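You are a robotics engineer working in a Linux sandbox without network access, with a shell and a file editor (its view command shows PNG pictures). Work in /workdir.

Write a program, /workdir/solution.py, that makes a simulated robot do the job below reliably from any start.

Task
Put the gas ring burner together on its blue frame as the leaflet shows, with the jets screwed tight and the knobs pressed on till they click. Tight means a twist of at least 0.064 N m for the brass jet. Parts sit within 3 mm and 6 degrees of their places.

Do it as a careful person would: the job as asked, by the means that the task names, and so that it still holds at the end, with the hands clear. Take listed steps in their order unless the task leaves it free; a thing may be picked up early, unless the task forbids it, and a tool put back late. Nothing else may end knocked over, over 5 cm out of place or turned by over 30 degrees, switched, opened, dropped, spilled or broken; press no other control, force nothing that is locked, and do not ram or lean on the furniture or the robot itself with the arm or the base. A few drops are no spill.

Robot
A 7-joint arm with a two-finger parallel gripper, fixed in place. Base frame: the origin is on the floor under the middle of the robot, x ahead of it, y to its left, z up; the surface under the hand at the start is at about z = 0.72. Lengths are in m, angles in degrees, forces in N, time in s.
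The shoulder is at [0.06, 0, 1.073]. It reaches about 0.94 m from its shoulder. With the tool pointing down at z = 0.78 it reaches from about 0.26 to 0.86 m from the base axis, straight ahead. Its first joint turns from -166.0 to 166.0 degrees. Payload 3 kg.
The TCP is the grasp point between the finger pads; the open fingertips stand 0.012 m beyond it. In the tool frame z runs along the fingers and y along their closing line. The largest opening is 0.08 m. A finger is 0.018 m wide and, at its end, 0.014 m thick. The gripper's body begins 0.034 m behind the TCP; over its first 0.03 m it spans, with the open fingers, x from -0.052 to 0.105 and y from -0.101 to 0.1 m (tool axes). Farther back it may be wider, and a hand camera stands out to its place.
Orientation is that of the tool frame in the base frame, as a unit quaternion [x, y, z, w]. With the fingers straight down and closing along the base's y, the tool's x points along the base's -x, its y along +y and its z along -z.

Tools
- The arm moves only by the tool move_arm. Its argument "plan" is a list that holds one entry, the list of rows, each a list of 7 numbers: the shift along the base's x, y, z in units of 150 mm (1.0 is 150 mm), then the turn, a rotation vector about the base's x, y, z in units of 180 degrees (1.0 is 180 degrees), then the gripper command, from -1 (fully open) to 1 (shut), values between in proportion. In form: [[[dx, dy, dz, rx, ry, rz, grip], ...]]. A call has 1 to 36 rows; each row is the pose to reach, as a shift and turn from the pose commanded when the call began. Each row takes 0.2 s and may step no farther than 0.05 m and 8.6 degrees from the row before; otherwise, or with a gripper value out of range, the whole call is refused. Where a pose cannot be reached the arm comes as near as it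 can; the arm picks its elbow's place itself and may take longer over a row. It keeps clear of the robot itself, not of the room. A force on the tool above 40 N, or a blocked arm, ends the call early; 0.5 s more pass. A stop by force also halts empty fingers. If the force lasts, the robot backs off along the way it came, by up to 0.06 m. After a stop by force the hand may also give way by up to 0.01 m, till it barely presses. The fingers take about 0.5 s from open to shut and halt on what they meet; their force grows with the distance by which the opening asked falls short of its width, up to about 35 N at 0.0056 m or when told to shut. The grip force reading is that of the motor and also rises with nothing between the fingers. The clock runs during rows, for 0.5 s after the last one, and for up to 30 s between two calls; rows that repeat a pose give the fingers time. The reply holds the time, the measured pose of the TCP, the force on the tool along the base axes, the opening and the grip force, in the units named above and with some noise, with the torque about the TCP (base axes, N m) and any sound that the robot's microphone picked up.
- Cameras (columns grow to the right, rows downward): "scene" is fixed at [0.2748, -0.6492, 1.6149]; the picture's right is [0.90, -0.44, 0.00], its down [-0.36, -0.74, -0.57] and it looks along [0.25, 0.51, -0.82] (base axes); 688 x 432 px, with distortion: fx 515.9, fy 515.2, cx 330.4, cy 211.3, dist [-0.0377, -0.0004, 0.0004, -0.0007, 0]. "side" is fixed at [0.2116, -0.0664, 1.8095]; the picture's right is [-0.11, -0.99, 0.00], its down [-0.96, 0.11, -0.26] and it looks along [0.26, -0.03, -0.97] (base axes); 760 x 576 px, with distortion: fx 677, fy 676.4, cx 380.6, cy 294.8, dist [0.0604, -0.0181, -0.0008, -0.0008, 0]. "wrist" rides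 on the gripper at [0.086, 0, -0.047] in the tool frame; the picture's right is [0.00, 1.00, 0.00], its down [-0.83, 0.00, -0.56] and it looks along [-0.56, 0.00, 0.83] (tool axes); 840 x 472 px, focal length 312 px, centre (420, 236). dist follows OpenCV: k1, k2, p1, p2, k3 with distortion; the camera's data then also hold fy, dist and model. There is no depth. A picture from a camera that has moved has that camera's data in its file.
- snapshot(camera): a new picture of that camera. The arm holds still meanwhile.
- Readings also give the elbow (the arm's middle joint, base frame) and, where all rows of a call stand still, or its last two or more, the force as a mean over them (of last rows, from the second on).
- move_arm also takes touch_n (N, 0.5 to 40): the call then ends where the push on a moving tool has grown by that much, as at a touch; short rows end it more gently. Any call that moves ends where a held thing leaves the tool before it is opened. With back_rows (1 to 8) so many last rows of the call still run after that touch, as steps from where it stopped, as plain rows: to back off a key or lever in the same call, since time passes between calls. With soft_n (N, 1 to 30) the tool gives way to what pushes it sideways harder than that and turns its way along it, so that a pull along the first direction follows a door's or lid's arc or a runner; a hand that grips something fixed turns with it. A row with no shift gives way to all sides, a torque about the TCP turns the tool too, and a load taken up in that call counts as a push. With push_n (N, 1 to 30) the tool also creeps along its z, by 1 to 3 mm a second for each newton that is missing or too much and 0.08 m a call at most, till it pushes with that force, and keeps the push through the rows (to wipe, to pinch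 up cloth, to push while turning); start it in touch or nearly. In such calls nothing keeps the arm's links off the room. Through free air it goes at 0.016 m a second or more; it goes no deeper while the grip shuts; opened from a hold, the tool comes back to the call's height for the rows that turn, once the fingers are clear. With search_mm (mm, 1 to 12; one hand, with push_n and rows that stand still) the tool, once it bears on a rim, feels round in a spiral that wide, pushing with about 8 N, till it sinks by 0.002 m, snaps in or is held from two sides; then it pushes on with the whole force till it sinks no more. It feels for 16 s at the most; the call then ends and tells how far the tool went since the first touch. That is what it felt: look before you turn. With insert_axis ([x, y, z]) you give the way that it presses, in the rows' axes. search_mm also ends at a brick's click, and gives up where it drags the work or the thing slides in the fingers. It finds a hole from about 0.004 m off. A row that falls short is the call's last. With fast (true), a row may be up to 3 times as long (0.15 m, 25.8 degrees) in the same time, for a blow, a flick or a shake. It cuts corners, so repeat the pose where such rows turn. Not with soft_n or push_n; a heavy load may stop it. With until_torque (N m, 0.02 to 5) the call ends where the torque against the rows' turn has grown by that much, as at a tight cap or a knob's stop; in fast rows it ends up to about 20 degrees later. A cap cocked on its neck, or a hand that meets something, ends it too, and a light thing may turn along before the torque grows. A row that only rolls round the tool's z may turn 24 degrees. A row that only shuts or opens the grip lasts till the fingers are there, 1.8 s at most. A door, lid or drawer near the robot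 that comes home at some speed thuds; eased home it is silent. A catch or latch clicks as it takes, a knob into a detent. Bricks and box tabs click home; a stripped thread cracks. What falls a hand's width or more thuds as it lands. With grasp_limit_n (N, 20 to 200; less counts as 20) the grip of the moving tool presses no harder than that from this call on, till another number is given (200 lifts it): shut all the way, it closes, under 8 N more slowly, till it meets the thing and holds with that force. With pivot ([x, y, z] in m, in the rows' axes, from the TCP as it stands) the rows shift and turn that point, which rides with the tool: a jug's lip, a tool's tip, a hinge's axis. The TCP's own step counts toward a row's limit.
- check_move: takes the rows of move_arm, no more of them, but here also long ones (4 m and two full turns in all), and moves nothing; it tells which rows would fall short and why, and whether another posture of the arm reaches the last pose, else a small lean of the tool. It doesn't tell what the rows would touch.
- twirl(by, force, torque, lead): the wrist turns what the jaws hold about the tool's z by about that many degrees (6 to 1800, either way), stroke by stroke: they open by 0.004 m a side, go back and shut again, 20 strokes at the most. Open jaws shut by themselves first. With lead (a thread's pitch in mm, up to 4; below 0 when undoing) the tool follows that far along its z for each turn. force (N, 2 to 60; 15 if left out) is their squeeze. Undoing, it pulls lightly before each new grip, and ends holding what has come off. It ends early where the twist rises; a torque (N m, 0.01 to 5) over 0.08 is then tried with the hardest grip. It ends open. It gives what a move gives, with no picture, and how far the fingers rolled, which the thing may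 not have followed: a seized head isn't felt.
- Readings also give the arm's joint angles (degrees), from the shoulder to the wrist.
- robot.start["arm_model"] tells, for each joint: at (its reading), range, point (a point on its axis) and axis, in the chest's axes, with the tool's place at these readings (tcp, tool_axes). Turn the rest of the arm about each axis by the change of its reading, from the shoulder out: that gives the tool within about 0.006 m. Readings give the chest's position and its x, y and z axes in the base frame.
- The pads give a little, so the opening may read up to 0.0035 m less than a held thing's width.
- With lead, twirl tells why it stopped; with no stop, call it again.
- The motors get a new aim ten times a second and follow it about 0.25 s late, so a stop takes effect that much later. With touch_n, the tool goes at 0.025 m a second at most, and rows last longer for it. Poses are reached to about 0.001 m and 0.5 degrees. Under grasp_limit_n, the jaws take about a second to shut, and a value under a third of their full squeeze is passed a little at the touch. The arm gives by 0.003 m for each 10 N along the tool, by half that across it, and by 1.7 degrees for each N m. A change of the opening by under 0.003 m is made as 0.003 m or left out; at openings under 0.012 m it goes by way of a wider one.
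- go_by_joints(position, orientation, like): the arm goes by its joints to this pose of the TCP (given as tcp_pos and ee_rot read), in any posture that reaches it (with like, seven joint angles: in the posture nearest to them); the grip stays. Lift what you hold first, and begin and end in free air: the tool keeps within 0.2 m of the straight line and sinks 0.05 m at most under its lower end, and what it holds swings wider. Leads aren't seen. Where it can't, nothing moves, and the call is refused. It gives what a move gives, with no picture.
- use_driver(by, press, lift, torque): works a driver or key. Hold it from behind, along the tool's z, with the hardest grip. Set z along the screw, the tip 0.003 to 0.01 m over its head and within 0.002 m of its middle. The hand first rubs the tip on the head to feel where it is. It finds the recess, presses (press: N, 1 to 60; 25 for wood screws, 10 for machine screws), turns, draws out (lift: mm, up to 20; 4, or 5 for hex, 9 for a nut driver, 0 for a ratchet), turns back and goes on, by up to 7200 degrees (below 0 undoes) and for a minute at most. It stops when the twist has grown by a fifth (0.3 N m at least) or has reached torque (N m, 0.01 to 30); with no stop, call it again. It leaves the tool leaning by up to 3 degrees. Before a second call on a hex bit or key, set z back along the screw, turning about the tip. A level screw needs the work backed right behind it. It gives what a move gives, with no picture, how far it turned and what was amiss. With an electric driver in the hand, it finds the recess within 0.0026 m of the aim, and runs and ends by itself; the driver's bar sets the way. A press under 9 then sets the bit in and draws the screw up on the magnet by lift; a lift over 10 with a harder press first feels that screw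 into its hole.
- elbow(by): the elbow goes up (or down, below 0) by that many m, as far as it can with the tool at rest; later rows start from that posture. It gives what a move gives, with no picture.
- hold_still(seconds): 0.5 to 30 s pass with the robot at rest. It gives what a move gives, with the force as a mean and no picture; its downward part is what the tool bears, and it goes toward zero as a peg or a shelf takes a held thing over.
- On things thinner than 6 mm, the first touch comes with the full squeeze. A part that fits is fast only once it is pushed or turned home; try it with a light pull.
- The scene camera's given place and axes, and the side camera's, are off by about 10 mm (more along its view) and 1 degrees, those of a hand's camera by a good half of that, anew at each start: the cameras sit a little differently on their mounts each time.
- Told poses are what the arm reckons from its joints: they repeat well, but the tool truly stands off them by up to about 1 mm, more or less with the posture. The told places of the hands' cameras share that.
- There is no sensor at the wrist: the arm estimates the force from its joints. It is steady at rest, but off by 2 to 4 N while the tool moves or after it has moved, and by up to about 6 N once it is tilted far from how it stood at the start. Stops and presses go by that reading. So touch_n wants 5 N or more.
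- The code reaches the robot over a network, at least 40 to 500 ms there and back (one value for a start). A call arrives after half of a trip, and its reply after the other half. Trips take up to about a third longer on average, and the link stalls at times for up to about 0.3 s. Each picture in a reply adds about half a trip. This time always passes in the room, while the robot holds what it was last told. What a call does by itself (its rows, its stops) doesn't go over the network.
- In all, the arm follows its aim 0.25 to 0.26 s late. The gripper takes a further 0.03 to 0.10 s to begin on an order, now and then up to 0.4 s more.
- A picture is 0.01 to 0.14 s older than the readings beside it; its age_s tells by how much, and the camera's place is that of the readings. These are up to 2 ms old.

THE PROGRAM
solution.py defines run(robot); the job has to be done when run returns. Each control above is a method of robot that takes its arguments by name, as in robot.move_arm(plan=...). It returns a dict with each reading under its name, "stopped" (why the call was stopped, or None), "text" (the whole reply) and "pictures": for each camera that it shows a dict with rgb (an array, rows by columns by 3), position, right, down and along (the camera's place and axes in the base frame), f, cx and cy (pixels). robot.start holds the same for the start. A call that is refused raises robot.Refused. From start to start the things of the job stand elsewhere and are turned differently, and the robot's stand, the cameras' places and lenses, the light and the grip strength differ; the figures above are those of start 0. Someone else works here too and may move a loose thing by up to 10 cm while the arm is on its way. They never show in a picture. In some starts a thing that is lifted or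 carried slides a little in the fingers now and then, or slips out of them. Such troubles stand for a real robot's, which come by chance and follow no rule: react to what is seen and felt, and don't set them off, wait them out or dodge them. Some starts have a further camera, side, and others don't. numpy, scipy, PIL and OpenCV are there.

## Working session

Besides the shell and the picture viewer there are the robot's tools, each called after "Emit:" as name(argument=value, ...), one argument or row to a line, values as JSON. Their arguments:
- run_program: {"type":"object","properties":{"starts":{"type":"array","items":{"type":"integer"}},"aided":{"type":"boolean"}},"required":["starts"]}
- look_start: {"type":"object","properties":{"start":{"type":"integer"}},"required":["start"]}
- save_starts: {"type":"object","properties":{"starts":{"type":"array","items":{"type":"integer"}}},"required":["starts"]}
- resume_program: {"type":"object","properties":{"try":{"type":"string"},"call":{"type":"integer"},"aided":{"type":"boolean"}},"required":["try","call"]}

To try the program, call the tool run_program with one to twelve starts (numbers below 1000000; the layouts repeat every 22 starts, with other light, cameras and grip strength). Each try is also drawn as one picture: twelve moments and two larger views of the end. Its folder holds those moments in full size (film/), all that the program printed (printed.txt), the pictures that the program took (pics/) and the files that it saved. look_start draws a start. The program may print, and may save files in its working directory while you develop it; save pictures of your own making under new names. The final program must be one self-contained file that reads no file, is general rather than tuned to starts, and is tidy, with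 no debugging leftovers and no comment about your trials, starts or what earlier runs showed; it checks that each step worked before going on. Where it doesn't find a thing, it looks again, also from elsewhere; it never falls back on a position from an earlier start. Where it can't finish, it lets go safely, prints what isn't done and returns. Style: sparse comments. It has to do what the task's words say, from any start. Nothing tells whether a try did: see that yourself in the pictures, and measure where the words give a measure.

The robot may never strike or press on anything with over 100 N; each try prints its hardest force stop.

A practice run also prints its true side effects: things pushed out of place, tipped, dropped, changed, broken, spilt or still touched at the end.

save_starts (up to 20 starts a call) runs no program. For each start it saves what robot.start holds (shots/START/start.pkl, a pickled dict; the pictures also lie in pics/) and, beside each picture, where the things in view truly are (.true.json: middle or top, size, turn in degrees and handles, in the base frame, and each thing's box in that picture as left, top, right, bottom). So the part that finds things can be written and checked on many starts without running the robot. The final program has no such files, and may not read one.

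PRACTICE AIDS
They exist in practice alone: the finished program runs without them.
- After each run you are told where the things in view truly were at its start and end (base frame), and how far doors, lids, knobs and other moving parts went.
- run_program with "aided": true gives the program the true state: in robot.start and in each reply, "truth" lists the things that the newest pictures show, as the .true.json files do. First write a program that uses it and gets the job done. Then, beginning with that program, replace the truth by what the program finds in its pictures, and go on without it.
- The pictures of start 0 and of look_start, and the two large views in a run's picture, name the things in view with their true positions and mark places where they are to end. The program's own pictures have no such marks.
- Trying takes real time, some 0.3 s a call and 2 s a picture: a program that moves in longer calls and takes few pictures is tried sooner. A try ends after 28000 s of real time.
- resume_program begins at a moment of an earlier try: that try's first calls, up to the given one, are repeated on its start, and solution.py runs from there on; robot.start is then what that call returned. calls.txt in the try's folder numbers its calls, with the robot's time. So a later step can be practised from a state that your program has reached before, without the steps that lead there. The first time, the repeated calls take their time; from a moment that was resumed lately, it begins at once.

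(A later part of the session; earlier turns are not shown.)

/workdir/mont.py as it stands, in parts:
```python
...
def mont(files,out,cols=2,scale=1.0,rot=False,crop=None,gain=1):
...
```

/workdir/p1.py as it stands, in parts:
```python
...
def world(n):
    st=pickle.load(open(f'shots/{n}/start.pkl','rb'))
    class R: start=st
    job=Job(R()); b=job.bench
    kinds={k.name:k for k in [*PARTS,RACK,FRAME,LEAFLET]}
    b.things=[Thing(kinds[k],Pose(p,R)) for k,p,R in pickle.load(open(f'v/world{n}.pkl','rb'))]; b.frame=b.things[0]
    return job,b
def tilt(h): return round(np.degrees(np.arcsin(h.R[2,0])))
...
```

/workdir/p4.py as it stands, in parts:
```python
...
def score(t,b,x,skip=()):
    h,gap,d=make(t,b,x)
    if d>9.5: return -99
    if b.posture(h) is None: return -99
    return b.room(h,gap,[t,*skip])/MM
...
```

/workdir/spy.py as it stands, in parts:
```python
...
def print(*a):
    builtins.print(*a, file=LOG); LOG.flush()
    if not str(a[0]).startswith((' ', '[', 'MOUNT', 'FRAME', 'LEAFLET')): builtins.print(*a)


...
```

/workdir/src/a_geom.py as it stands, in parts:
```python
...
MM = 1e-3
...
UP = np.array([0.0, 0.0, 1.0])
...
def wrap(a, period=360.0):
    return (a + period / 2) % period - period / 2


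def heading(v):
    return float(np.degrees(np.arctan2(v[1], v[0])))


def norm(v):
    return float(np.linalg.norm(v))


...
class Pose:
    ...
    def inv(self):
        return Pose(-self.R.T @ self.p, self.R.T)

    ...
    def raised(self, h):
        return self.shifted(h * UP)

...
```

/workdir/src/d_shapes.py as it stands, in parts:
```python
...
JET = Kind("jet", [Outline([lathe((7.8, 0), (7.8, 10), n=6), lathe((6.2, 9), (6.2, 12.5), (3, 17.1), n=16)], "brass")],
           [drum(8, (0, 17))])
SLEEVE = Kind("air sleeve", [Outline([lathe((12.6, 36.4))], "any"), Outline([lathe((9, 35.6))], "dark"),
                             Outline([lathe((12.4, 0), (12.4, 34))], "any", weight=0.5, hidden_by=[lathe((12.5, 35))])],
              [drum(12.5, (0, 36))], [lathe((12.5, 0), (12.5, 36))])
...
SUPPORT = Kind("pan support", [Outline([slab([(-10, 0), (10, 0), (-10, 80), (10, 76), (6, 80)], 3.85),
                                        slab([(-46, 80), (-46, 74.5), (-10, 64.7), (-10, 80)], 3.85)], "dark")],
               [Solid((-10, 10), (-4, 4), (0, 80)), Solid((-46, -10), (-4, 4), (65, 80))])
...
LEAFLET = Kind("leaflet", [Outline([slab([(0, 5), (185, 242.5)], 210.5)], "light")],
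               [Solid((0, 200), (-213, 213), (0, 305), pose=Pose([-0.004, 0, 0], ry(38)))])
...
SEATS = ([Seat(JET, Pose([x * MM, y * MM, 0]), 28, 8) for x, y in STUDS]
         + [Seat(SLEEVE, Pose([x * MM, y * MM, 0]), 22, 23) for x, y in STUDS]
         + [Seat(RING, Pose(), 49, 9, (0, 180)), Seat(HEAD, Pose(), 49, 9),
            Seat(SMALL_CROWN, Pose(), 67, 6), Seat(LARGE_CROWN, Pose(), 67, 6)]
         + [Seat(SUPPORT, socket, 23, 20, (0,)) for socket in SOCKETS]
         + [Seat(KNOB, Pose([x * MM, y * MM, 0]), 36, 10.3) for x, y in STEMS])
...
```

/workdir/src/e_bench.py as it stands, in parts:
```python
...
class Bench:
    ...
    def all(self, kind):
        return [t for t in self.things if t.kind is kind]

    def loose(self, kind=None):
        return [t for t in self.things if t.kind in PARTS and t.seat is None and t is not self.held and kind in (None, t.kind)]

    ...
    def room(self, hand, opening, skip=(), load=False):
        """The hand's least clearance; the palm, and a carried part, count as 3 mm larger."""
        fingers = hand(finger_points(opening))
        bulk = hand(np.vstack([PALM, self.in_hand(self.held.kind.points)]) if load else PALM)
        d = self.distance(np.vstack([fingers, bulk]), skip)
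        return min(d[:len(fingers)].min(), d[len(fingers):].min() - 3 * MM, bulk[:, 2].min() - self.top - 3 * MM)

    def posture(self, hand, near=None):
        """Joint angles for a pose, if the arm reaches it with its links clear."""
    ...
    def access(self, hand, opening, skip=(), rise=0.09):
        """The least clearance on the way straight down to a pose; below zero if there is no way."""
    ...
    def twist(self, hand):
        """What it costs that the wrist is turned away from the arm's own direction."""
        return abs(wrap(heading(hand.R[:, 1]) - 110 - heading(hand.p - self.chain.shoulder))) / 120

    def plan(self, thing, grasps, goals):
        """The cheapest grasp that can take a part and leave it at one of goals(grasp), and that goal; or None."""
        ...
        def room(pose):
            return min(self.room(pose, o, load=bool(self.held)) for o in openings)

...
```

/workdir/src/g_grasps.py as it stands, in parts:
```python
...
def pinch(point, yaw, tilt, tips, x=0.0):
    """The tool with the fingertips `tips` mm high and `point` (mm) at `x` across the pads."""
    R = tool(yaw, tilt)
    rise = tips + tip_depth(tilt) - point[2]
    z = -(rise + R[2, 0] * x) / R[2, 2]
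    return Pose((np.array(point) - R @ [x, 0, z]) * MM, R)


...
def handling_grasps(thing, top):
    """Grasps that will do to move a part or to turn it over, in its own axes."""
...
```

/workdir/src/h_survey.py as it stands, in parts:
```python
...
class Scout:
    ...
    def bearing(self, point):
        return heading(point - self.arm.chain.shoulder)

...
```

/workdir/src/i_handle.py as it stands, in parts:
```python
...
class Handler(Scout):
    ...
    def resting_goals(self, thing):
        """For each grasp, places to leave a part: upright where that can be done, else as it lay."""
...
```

View /workdir/v/m.png

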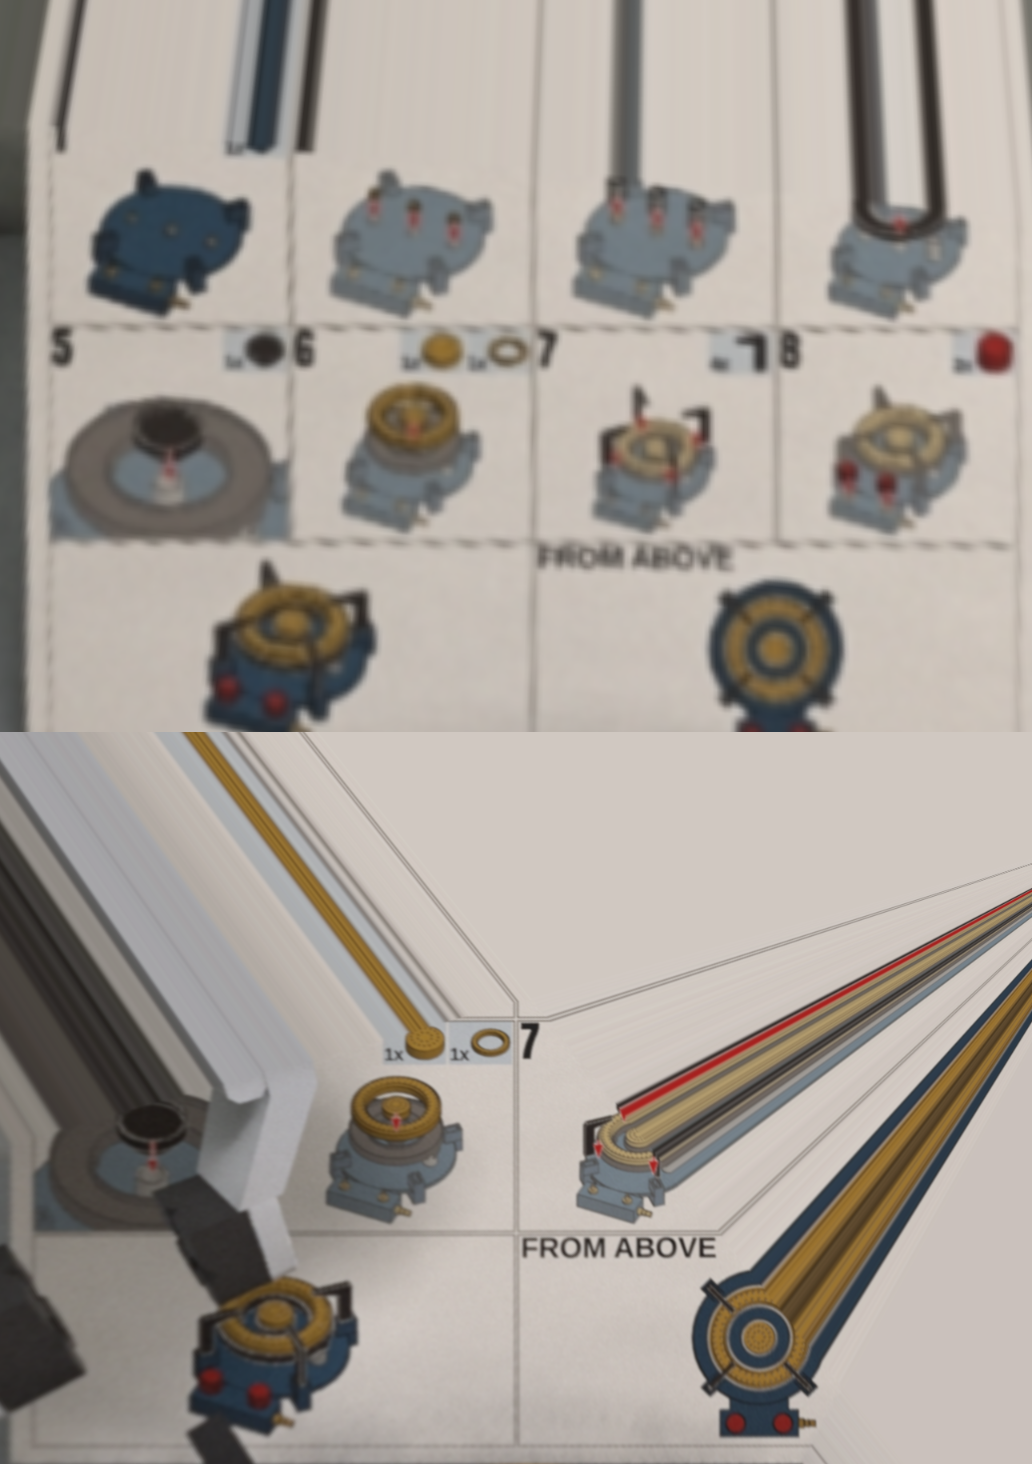

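```bash
cd /workdir; cat > p5.py <<'E'
from p1 import *
job,b=world(1)
for k in range(2):
    things = sorted(b.loose(JET), key=lambda t: (t.pose.lean > 10, norm(t.middle - b.chain.shoulder)))
    things[0].seat=SEATS[k]; things[0].pose=b.frame.pose*SEATS[k].pose
t=b.loose(JET)[0]
for k in range(3):
    print('at',np.round(b.frame.pose.inv()(t.middle)/MM),'axis rel',wrap(heading(t.pose.R[:,2])-job.bearing(t.middle)),'lean',t.pose.lean,'r',norm((t.middle-b.chain.shoulder)[:2]))
    for g in handling_grasps(t,b.top)[::2]:
        h=t.pose*g.hand; gl=list(job.resting_goals(t)(g))
        print('  yaw %.0f tilt %d acc %.1f room %.1f reach %s cost %.1f tw %.1f'%(wrap(heading(h.R[:,1])-90-job.bearing(t.middle)),tilt(h),b.access(h,g.gap)/MM,b.room(h,g.gap)/MM,b.posture(h) is not None,g.cost,b.twist(h)),'goal %.1f lean %.0f'%(gl[0][0],gl[0][1].lean),sum(b.access(x*g.hand,.02,[t])>0 for c,x in gl)) if k==1 and g.cost<1 else 0
    p=b.plan(t, handling_grasps(t, b.top), job.resting_goals(t)); t.pose=p[1]
print(b.chain.range)
E
OMP_NUM_THREADS=1 python p5.py; OMP_NUM_THREADS=1 python p2.py 9 14 7 1 4 16
```

```text
at [-109. -251.    7.] axis rel 111.59954000927615 lean 90.0 r 0.5833993246752508
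at [-138. -168.    7.] axis rel 89.04914291707013 lean 90.0 r 0.5152208580015325
  yaw 89 tilt 45 acc -1000.0 room -7.0 reach True cost 0.9 tw 0.6 goal 0.8 lean 17 10
  yaw 89 tilt 40 acc -1000.0 room -4.0 reach True cost 0.8 tw 0.6 goal 1.1 lean 22 7
  yaw 89 tilt 35 acc -1000.0 room -4.6 reach True cost 0.7 tw 0.6 goal 1.3 lean 27 5
  yaw 89 tilt 20 acc -1000.0 room -6.2 reach True cost 0.4 tw 0.6 goal 5.0 lean 90 13
  yaw 89 tilt 10 acc -1000.0 room -3.8 reach True cost 0.2 tw 0.6 goal 5.0 lean 90 18
  yaw 89 tilt 0 acc -1000.0 room -3.5 reach True cost 0.0 tw 0.6 goal 5.0 lean 90 18
  yaw 89 tilt -10 acc -1000.0 room -4.7 reach True cost 0.2 tw 0.6 goal 5.0 lean 90 13
  yaw 89 tilt -20 acc -1000.0 room -4.1 reach True cost 0.4 tw 0.6 goal 5.0 lean 90 10
  yaw 89 tilt -25 acc -1000.0 room -1.7 reach True cost 0.5 tw 0.6 goal 5.0 lean 90 7
  yaw -91 tilt 45 acc -1000.0 room -4.0 reach True cost 0.9 tw 0.9 goal 5.9 lean 90 4
  yaw -91 tilt 40 acc -1000.0 room -1.7 reach True cost 0.8 tw 0.9 goal 5.9 lean 90 7
  yaw -91 tilt 35 acc -1000.0 room -3.7 reach True cost 0.7 tw 0.9 goal 5.9 lean 90 8
  yaw -91 tilt 20 acc -1000.0 room -4.1 reach True cost 0.4 tw 0.9 goal 5.9 lean 90 17
  yaw -91 tilt 10 acc -1000.0 room -4.7 reach True cost 0.2 tw 0.9 goal 5.9 lean 90 20
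  yaw -91 tilt 0 acc -1000.0 room -3.5 reach True cost 0.0 tw 0.9 goal 5.9 lean 90 20
  yaw -91 tilt -10 acc -1000.0 room -3.8 reach False cost 0.2 tw 0.9 goal 5.9 lean 90 12
  yaw -91 tilt -20 acc -1000.0 room -10.8 reach False cost 0.4 tw 0.9 goal 1.1 lean 22 0
  yaw -91 tilt -25 acc -1000.0 room -11.4 reach False cost 0.5 tw 0.9 goal 0.9 lean 17 0
at [-138. -168.    7.] axis rel 89.04914291707013 lean 90.0 r 0.5152208580015325
[[-164.  164.]
 [ -99.   99.]
 [-164.  164.]
 [   6.  174.]
 [-164.  164.]
 [ -33.  179.]
 [-209.  119.]]
9 jet [ 108. -277.    7.] r 0.863 ok 0 reach 6 of 60 best room -6.9
9 jet [  77. -136.    7.] r 0.760 ok 0 reach 50 of 60 best room -5.7
9 air sleeve [  82. -331.   18.] r 0.875 ok 0 reach 12 of 432 best room -4.5
14 jet [ 149. -263.    7.] r 0.862 ok 0 reach 2 of 60 best room -8.6
14 jet [  94. -193.    7.] r 0.780 ok 0 reach 40 of 60 best room -5.5
14 air sleeve [ 100. -319.   18.] r 0.853 ok 0 reach 54 of 432 best room -1.2
7 air sleeve [  87. -281.   18.] r 0.880 ok 0 reach 10 of 432 best room -5.8
1 jet [-109. -251.    7.] r 0.583 ok 2 reach 50 of 60 best room 1.5
4 jet [ 156. -259.    7.] r 0.819 ok 2 reach 18 of 60 best room 6.6
4 air sleeve [  79. -288.   18.] r 0.763 ok 2 reach 260 of 432 best room 1.7
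16 jet [ 105. -352.    7.] r 0.845 ok 0 reach 6 of 60 best room -17.5
```

View /workdir/v/m.png

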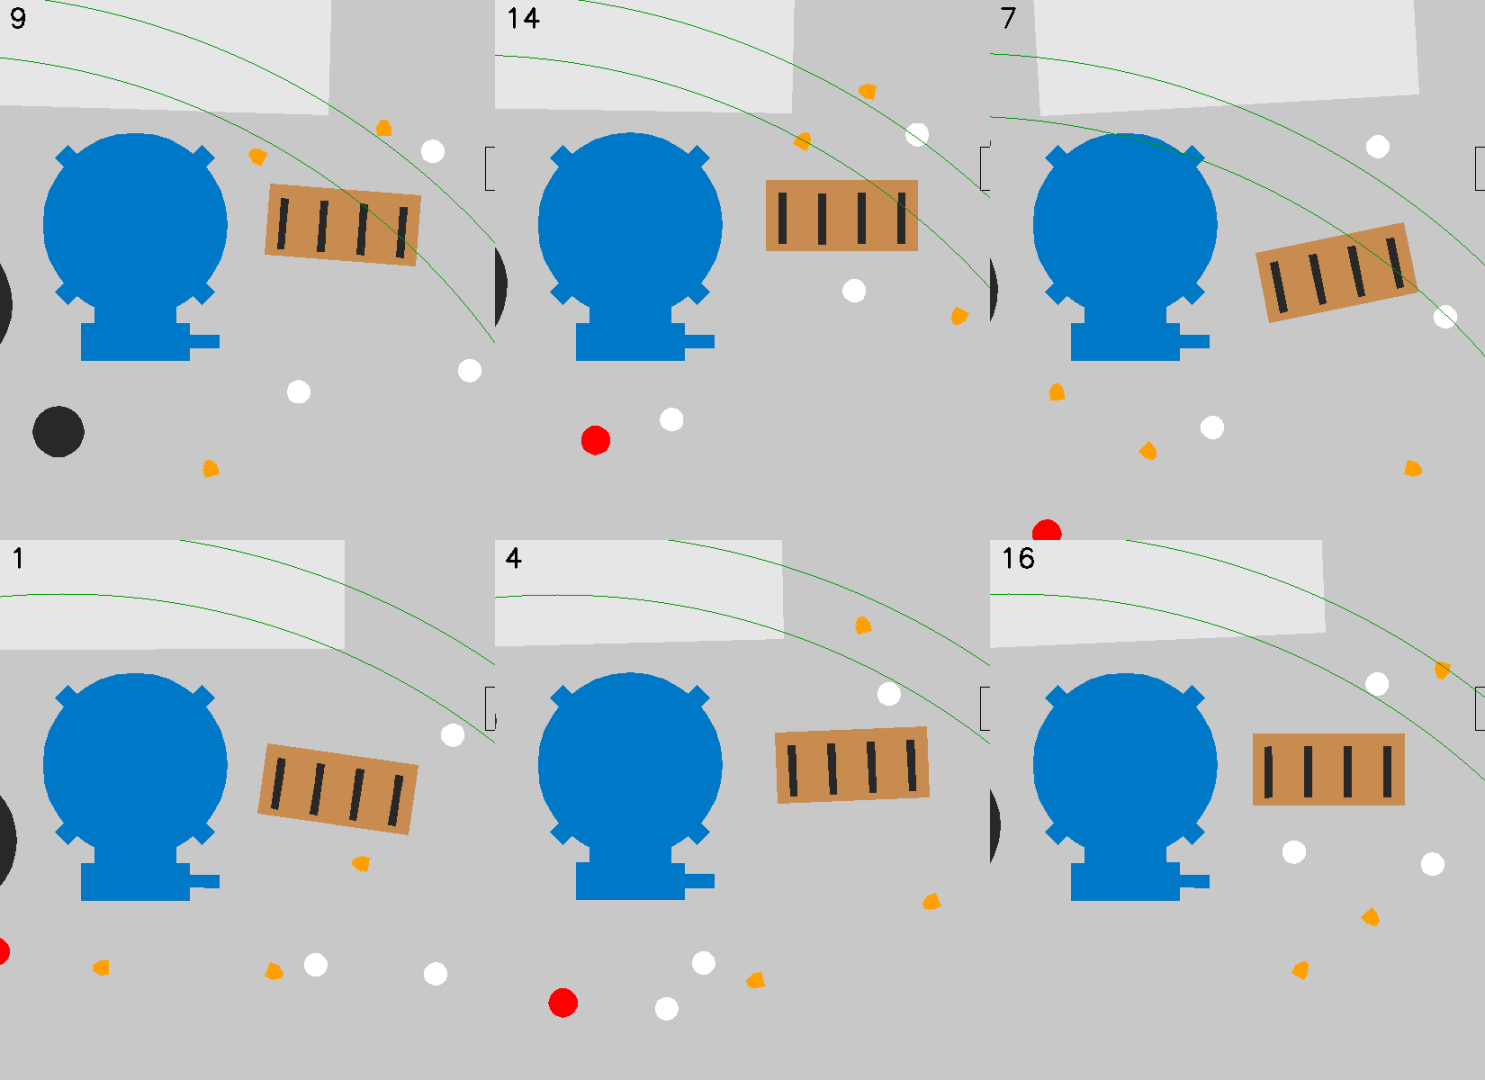

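```bash
cd /workdir; cat > p6.py <<'E'
from p4x import *
job,b=world(14); t=min(b.loose(),key=lambda t:norm(b.frame.pose.inv()(t.middle)[:2]/MM-(149,-263)))
print(b.frame.pose.inv()(b.all(LEAFLET)[0].pose.p), b.frame.pose.inv()(b.chain.shoulder))
b.things=[x for x in b.things if x is t or x.kind not in (JET,SLEEVE)]
for name,skip in (('all',[]),('nosup',b.all(SUPPORT)),('noleaf',b.all(LEAFLET))):
    print(name)
    for tl in range(-30,56,5):
        row=[]
        for yaw in range(-180,180,15):
            s=max(score(t,b,[b.frame.pose.yaw+yaw,tl,0,0,dx],skip) for dx in (-4,0,4))
            row.append('   .' if s<-98 else '%4.0f'%s)
        print('%3d'%tl,''.join(row))
E
sed '/^C=/,$d' p4.py > p4x.py; OMP_NUM_THREADS=1 python p6.py; python ld.py 008_start14 2 8 10 -f -c 2 -s 0.9
```

```text
[0.128  0.0305 0.    ] [-0.5909  0.1803  0.3524]
all
-30    .   .   .   .   .   .   .   .   . -26 -22 -11   .   .   .   .   .   .   .   .   .   .   .   .
-25    .   .   .   .   .   .   .   .   .   .   .   .   .   .   .   .   .   .   .   .   .   .   .   .
-20    .   .   .   .   .   .   .   .   .   .   .   .   .   .   .   .   .   .   .   .   .   .   .   .
-15    .   .   .   .   .   .   .   .   .   .   .   .   .   .   .   .   .   .   .   .   .   .   .   .
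-10    .   .   .   .   .   .   .   .   .   .   .   .   .   .   .   .   .   .   .   .   .   .   .   .
 -5    .   .   .   .   .   .   .   .   .   .   .   .   .   .   .   .   .   .   .   .   .   .   .   .
  0    .   .   .   .   .   .   .   .   .   .   .   .   .   .   .   .   .   .   .   .   .   .   .   .
  5    .   .   .   .   .   .   .   .   .   .   .   .   .   .   .   .   .   .   .   .   .   .   .   .
 10    .   .   .   .   .   .   .   .   .   .   .   .   .   .   .   .   .   .   .   .   .   .   .   .
 15    .   .   .   .   .   .   .   .   .   .   .   .   .   .   .   .   .   .   .   .   .   .   .   .
 20    .   .   .   .   .   .   .   .   .   .   .   .   .   .   .   .   .   .   .   .   .   .   .   .
 25    .   .   .   .   .   .   .   .   .   .   .   .   .   .   .   .   .   .   .   .   .   .   .   .
 30    .   .   .   .   .   .   .   .   .   .   .   .   .   .   .   .   .   .   .   .   . -26 -22   .
 35    .   .   .   .   .   .   .   .   .   .   .   .   .   .   .   .   .   .   .   . -34 -27 -22   .
 40    .   .   .   .   .   .   .   .   .   .   .   .   .   .   .   .   .   .   .   .   .   .   .   .
 45    .   .   .   .   .   .   .   .   .   .   .   .   .   .   .   .   .   .   .   .   .   .   .   .
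 50    .   .   .   .   .   .   .   .   .   .   .   .   .   .   .   .   .   .   .   .   .   .   .   .
 55    .   .   .   .   .   .   .   .   .   .   .   .   .   .   .   .   .   .   .   .   .   .   .   .
nosup
-30    .   .   .   .   .   .   .   .   . -26 -22 -11   .   .   .   .   .   .   .   .   .   .   .   .
-25    .   .   .   .   .   .   .   .   .   .   .   .   .   .   .   .   .   .   .   .   .   .   .   .
-20    .   .   .   .   .   .   .   .   .   .   .   .   .   .   .   .   .   .   .   .   .   .   .   .
-15    .   .   .   .   .   .   .   .   .   .   .   .   .   .   .   .   .   .   .   .   .   .   .   .
-10    .   .   .   .   .   .   .   .   .   .   .   .   .   .   .   .   .   .   .   .   .   .   .   .
 -5    .   .   .   .   .   .   .   .   .   .   .   .   .   .   .   .   .   .   .   .   .   .   .   .
  0    .   .   .   .   .   .   .   .   .   .   .   .   .   .   .   .   .   .   .   .   .   .   .   .
  5    .   .   .   .   .   .   .   .   .   .   .   .   .   .   .   .   .   .   .   .   .   .   .   .
 10    .   .   .   .   .   .   .   .   .   .   .   .   .   .   .   .   .   .   .   .   .   .   .   .
 15    .   .   .   .   .   .   .   .   .   .   .   .   .   .   .   .   .   .   .   .   .   .   .   .
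 20    .   .   .   .   .   .   .   .   .   .   .   .   .   .   .   .   .   .   .   .   .   .   .   .
 25    .   .   .   .   .   .   .   .   .   .   .   .   .   .   .   .   .   .   .   .   .   .   .   .
 30    .   .   .   .   .   .   .   .   .   .   .   .   .   .   .   .   .   .   .   .   . -26 -22   .
 35    .   .   .   .   .   .   .   .   .   .   .   .   .   .   .   .   .   .   .   . -34 -27 -22   .
 40    .   .   .   .   .   .   .   .   .   .   .   .   .   .   .   .   .   .   .   .   .   .   .   .
 45    .   .   .   .   .   .   .   .   .   .   .   .   .   .   .   .   .   .   .   .   .   .   .   .
 50    .   .   .   .   .   .   .   .   .   .   .   .   .   .   .   .   .   .   .   .   .   .   .   .
 55    .   .   .   .   .   .   .   .   .   .   .   .   .   .   .   .   .   .   .   .   .   .   .   .
noleaf
-30    .   .   .   .   .   .   .   .   .  -1 -11 -10   .   .   .   .   .   .   .   .   .   .   .   .
-25    .   .   .   .   .   .   .   .   .   .   .   .   .   .   .   .   .   .   .   .   .   .   .   .
-20    .   .   .   .   .   .   .   .   .   .   .   .   .   .   .   .   .   .   .   .   .   .   .   .
-15    .   .   .   .   .   .   .   .   .   .   .   .   .   .   .   .   .   .   .   .   .   .   .   .
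-10    .   .   .   .   .   .   .   .   .   .   .   .   .   .   .   .   .   .   .   .   .   .   .   .
 -5    .   .   .   .   .   .   .   .   .   .   .   .   .   .   .   .   .   .   .   .   .   .   .   .
  0    .   .   .   .   .   .   .   .   .   .   .   .   .   .   .   .   .   .   .   .   .   .   .   .
  5    .   .   .   .   .   .   .   .   .   .   .   .   .   .   .   .   .   .   .   .   .   .   .   .
 10    .   .   .   .   .   .   .   .   .   .   .   .   .   .   .   .   .   .   .   .   .   .   .   .
 15    .   .   .   .   .   .   .   .   .   .   .   .   .   .   .   .   .   .   .   .   .   .   .   .
 20    .   .   .   .   .   .   .   .   .   .   .   .   .   .   .   .   .   .   .   .   .   .   .   .
 25    .   .   .   .   .   .   .   .   .   .   .   .   .   .   .   .   .   .   .   .   .   .   .   .
 30    .   .   .   .   .   .   .   .   .   .   .   .   .   .   .   .   .   .   .   .   .  -1  -1   .
 35    .   .   .   .   .   .   .   .   .   .   .   .   .   .   .   .   .   .   .   .  -6  -3  -4   .
 40    .   .   .   .   .   .   .   .   .   .   .   .   .   .   .   .   .   .   .   .   .   .   .   .
 45    .   .   .   .   .   .   .   .   .   .   .   .   .   .   .   .   .   .   .   .   .   .   .   .
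 50    .   .   .   .   .   .   .   .   .   .   .   .   .   .   .   .   .   .   .   .   .   .   .   .
 55    .   .   .   .   .   .   .   .   .   .   .   .   .   .   .   .   .   .   .   .   .   .   .   .
```

View /workdir/shots/14/pics/000_scene.png

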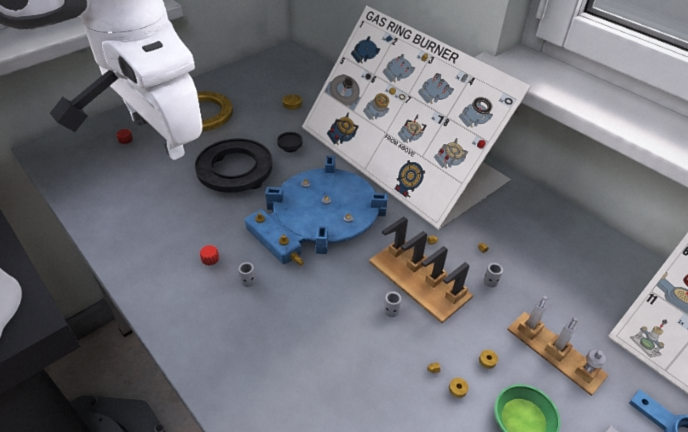

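```bash
cd /workdir; cat > p6.py <<'E'
from p1 import *
def score(t,b,yaw,tl,skip):
    p=t.middle-b.top*UP
    h=pinch(p/MM,yaw,tl,1.8,-tl/13).raised(b.top) if t.kind is JET else pinch(p/MM+[0,0,12],yaw,tl,22).raised(b.top)
    if b.posture(h) is None: return -99
    return b.room(h,.024 if t.kind is JET else .032,[t,*skip])/MM
for n,xy in ((14,(149,-263)),(9,(108,-277))):
  job,b=world(n); t=min(b.loose(),key=lambda t:norm(b.frame.pose.inv()(t.middle)[:2]/MM-xy))
  b.things=[x for x in b.things if x is t or x.kind not in (JET,SLEEVE)]
  S=sorted(b.all(SUPPORT),key=lambda s:norm(s.middle-t.middle))
  for name,skip in (('all',[]),('2',S[:2]),('nosup',S)):
    print(name)
    for tl in [-35,-30,-25,20,25,30,35,40,45,50]:
        row=[]
        for yaw in (range(100,230,7) if tl>0 else range(-80,50,7)):
            s=score(t,b,b.frame.pose.yaw+yaw,tl,skip)
            row.append('   .' if s<-98 else '%4.0f'%s)
        print('%3d'%tl,''.join(row))
E
OMP_NUM_THREADS=1 python p6.py
```

```text
all
-35    .   . -33 -32 -30 -28 -29 -22 -18 -10 -10 -10 -10   .   .   .   .   .   .
-30    .   .   .   . -29 -26 -27 -23 -19 -13 -11 -11   .   .   .   .   .   .   .
-25    .   .   .   .   .   .   . -21   .   .   .   .   .   .   .   .   .   .   .
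 20    .   .   .   .   .   .   .   .   .   .   .   .   .   .   .   .   .   .   .
 25    .   .   .   .   .   .   .   .   .   .   .   .   .   .   .   .   .   .   .
 30    .   .   .   . -29 -26 -27 -23 -19   .   .   .   .   .   .   .   .   .   .
 35    .   . -33 -32 -30 -28 -29 -22 -18   .   .   .   .   .   .   .   .   .   .
 40    .   . -36 -34 -32 -29 -30 -22   .   .   .   2   1   .   .   .   .   .   .
 45    . -42 -39 -36 -34 -31   . -22   .   .  -4  -1  -3  -5   .   .   .   .   .
 50    . -47 -42 -39 -37   .   .   .   .   .  -6  -2  -5  -6   .   .   .   .   .
2
-35    .   . -33 -32 -30 -28 -29 -22 -18 -10 -10 -10 -10   .   .   .   .   .   .
-30    .   .   .   . -29 -26 -27 -23 -19 -13 -11 -11   .   .   .   .   .   .   .
-25    .   .   .   .   .   .   . -21   .   .   .   .   .   .   .   .   .   .   .
 20    .   .   .   .   .   .   .   .   .   .   .   .   .   .   .   .   .   .   .
 25    .   .   .   .   .   .   .   .   .   .   .   .   .   .   .   .   .   .   .
 30    .   .   .   . -29 -26 -27 -23 -19   .   .   .   .   .   .   .   .   .   .
 35    .   . -33 -32 -30 -28 -29 -22 -18   .   .   .   .   .   .   .   .   .   .
 40    .   . -36 -34 -32 -29 -30 -22   .   .   .   9   4   .   .   .   .   .   .
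 45    . -42 -39 -36 -34 -31   . -22   .   .   5   7  -2  -4   .   .   .   .   .
 50    . -47 -42 -39 -37   .   .   .   .   .   2   2  -5  -5   .   .   .   .   .
nosup
-35    .   . -33 -32 -30 -28 -29 -22 -18 -10 -10 -10 -10   .   .   .   .   .   .
-30    .   .   .   . -29 -26 -27 -23 -19 -13 -11 -11   .   .   .   .   .   .   .
-25    .   .   .   .   .   .   . -21   .   .   .   .   .   .   .   .   .   .   .
 20    .   .   .   .   .   .   .   .   .   .   .   .   .   .   .   .   .   .   .
 25    .   .   .   .   .   .   .   .   .   .   .   .   .   .   .   .   .   .   .
 30    .   .   .   . -29 -26 -27 -23 -19   .   .   .   .   .   .   .   .   .   .
 35    .   . -33 -32 -30 -28 -29 -22 -18   .   .   .   .   .   .   .   .   .   .
 40    .   . -36 -34 -32 -29 -30 -22   .   .   .  13  14   .   .   .   .   .   .
 45    . -42 -39 -36 -34 -31   . -22   .   .   6   8   8   7   .   .   .   .   .
 50    . -47 -42 -39 -37   .   .   .   .   .   2   2   2   1   .   .   .   .   .
all
-35    .   . -28 -26 -19 -13 -10 -11 -10 -10 -10 -10   .   .   .   .   .   .   .
-30    .   .   . -25 -20 -16  -8 -10  -9 -10 -10   .   .   .   .   .   .   .   .
-25    .   .   .   .   .   .   .   .   .   .   .   .   .   .   .   .   .   .   .
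 20    .   .   .   .   .   .   .   .   .   .   .   .   .   .   .   .   .   .   .
 25    .   .   .   .   .   .   .   .   .   .   .   .   .   .   .   .   .   .   .
 30    .   .   . -25 -20 -16  -8  -6  -6   .   .   .   .   .   .   .   .   .   .
 35    .   . -28 -26 -19 -13  -5  -7   .   .   .   .   .   .   .   .   .   .   .
 40    . -32 -31 -28 -19 -11  -5  -7   .   .  -7  -7  -7   .   .   .   .   .   .
 45    . -35 -32 -29 -20   .  -7   .   .  -7  -7  -7  -7   .   .   .   .   .   .
 50  -40 -38 -34 -31 -22   .   .   .   . -11 -11 -11 -11   .   .   .   .   .   .
2
-35    .   . -28 -26 -19 -13 -10 -11 -10 -10 -10 -10   .   .   .   .   .   .   .
-30    .   .   . -25 -20 -16  -8 -10  -9 -10 -10   .   .   .   .   .   .   .   .
-25    .   .   .   .   .   .   .   .   .   .   .   .   .   .   .   .   .   .   .
 20    .   .   .   .   .   .   .   .   .   .   .   .   .   .   .   .   .   .   .
 25    .   .   .   .   .   .   .   .   .   .   .   .   .   .   .   .   .   .   .
 30    .   .   . -25 -20 -16  -8   0   1   .   .   .   .   .   .   .   .   .   .
 35    .   . -28 -26 -19 -13  -5  -1   .   .   .   .   .   .   .   .   .   .   .
 40    . -32 -31 -28 -19 -11  -4  -4   .   .  -4  -5  -6   .   .   .   .   .   .
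 45    . -35 -32 -29 -20   .  -7   .   .  -3  -6  -5  -7   .   .   .   .   .   .
 50  -40 -38 -34 -31 -22   .   .   .   . -11 -11 -11 -11   .   .   .   .   .   .
nosup
-35    .   . -28 -26 -19 -13 -10 -11 -10 -10 -10 -10   .   .   .   .   .   .   .
-30    .   .   . -25 -20 -16  -8 -10  -9 -10 -10   .   .   .   .   .   .   .   .
-25    .   .   .   .   .   .   .   .   .   .   .   .   .   .   .   .   .   .   .
 20    .   .   .   .   .   .   .   .   .   .   .   .   .   .   .   .   .   .   .
 25    .   .   .   .   .   .   .   .   .   .   .   .   .   .   .   .   .   .   .
 30    .   .   . -25 -20 -16  -8   0   5   .   .   .   .   .   .   .   .   .   .
 35    .   . -28 -26 -19 -13  -5  -0   .   .   .   .   .   .   .   .   .   .   .
 40    . -32 -31 -28 -19 -11  -4  -4   .   .  -4  -3  -4   .   .   .   .   .   .
 45    . -35 -32 -29 -20   .  -7   .   .  -3  -6  -4  -7   .   .   .   .   .   .
 50  -40 -38 -34 -31 -22   .   .   .   . -11 -11 -11 -11   .   .   .   .   .   .
```

```bash
cd /workdir; ls runs/009_start0/film; python - <<'E'
from dev import *
import glob
fs=sorted(glob.glob('runs/009_start0/film/*'))
ims=[cv2.imread(f) for f in fs]; print([i.shape for i in ims])
mont([ims[k][60:330,200:560] for k in (1,2,3,4,5,6,7,10,11)],'v/m.png',3,1.4)
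E
```

```text
00_0s.png
01_28s.png
02_51s.png
03_73s.png
04_91s.png
05_167s.png
06_253s.png
07_395s.png
08_491s.png
09_646s.png
10_754s.png
11_891s.png
[(400, 640, 3), (400, 640, 3), (400, 640, 3), (400, 640, 3), (400, 640, 3), (400, 640, 3), (400, 640, 3), (400, 640, 3), (400, 640, 3), (400, 640, 3), (400, 640, 3), (400, 640, 3)]
```

View /workdir/v/m.png

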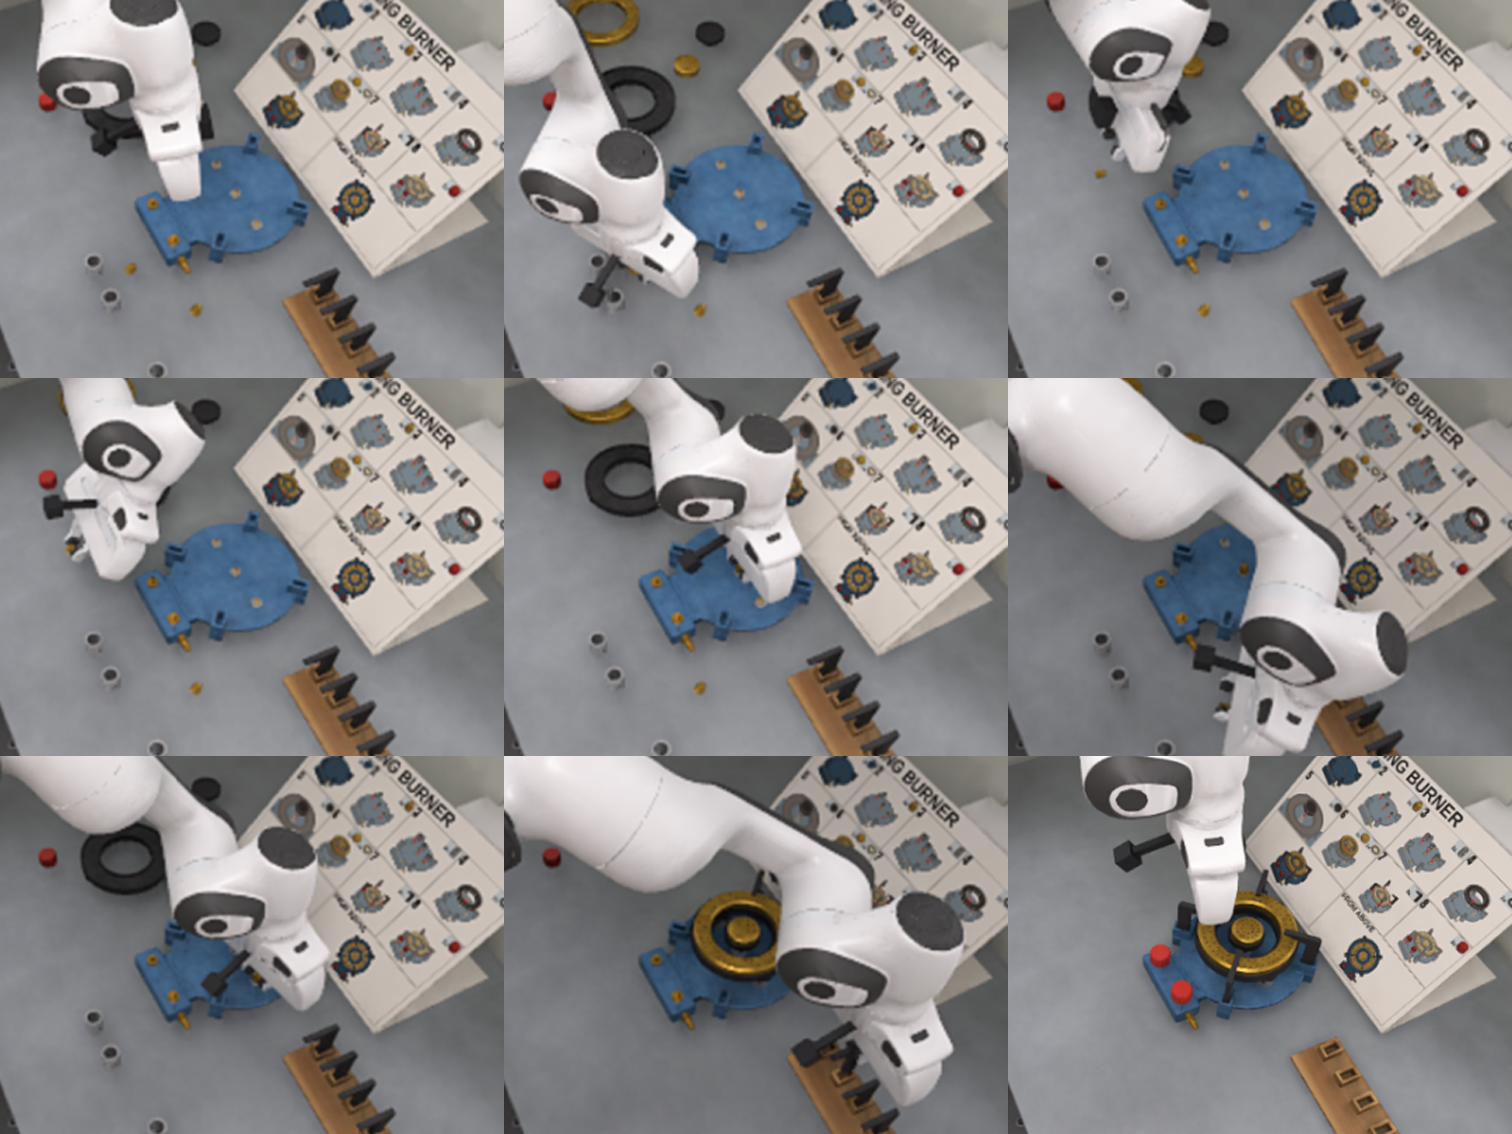

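```bash
cd /workdir; python ld.py 009_start0 224 230 243 257 273 278 -c 3 -s 1.6 --crop 270 130 570 420 -g 1.6
```

```text
(no output)
```

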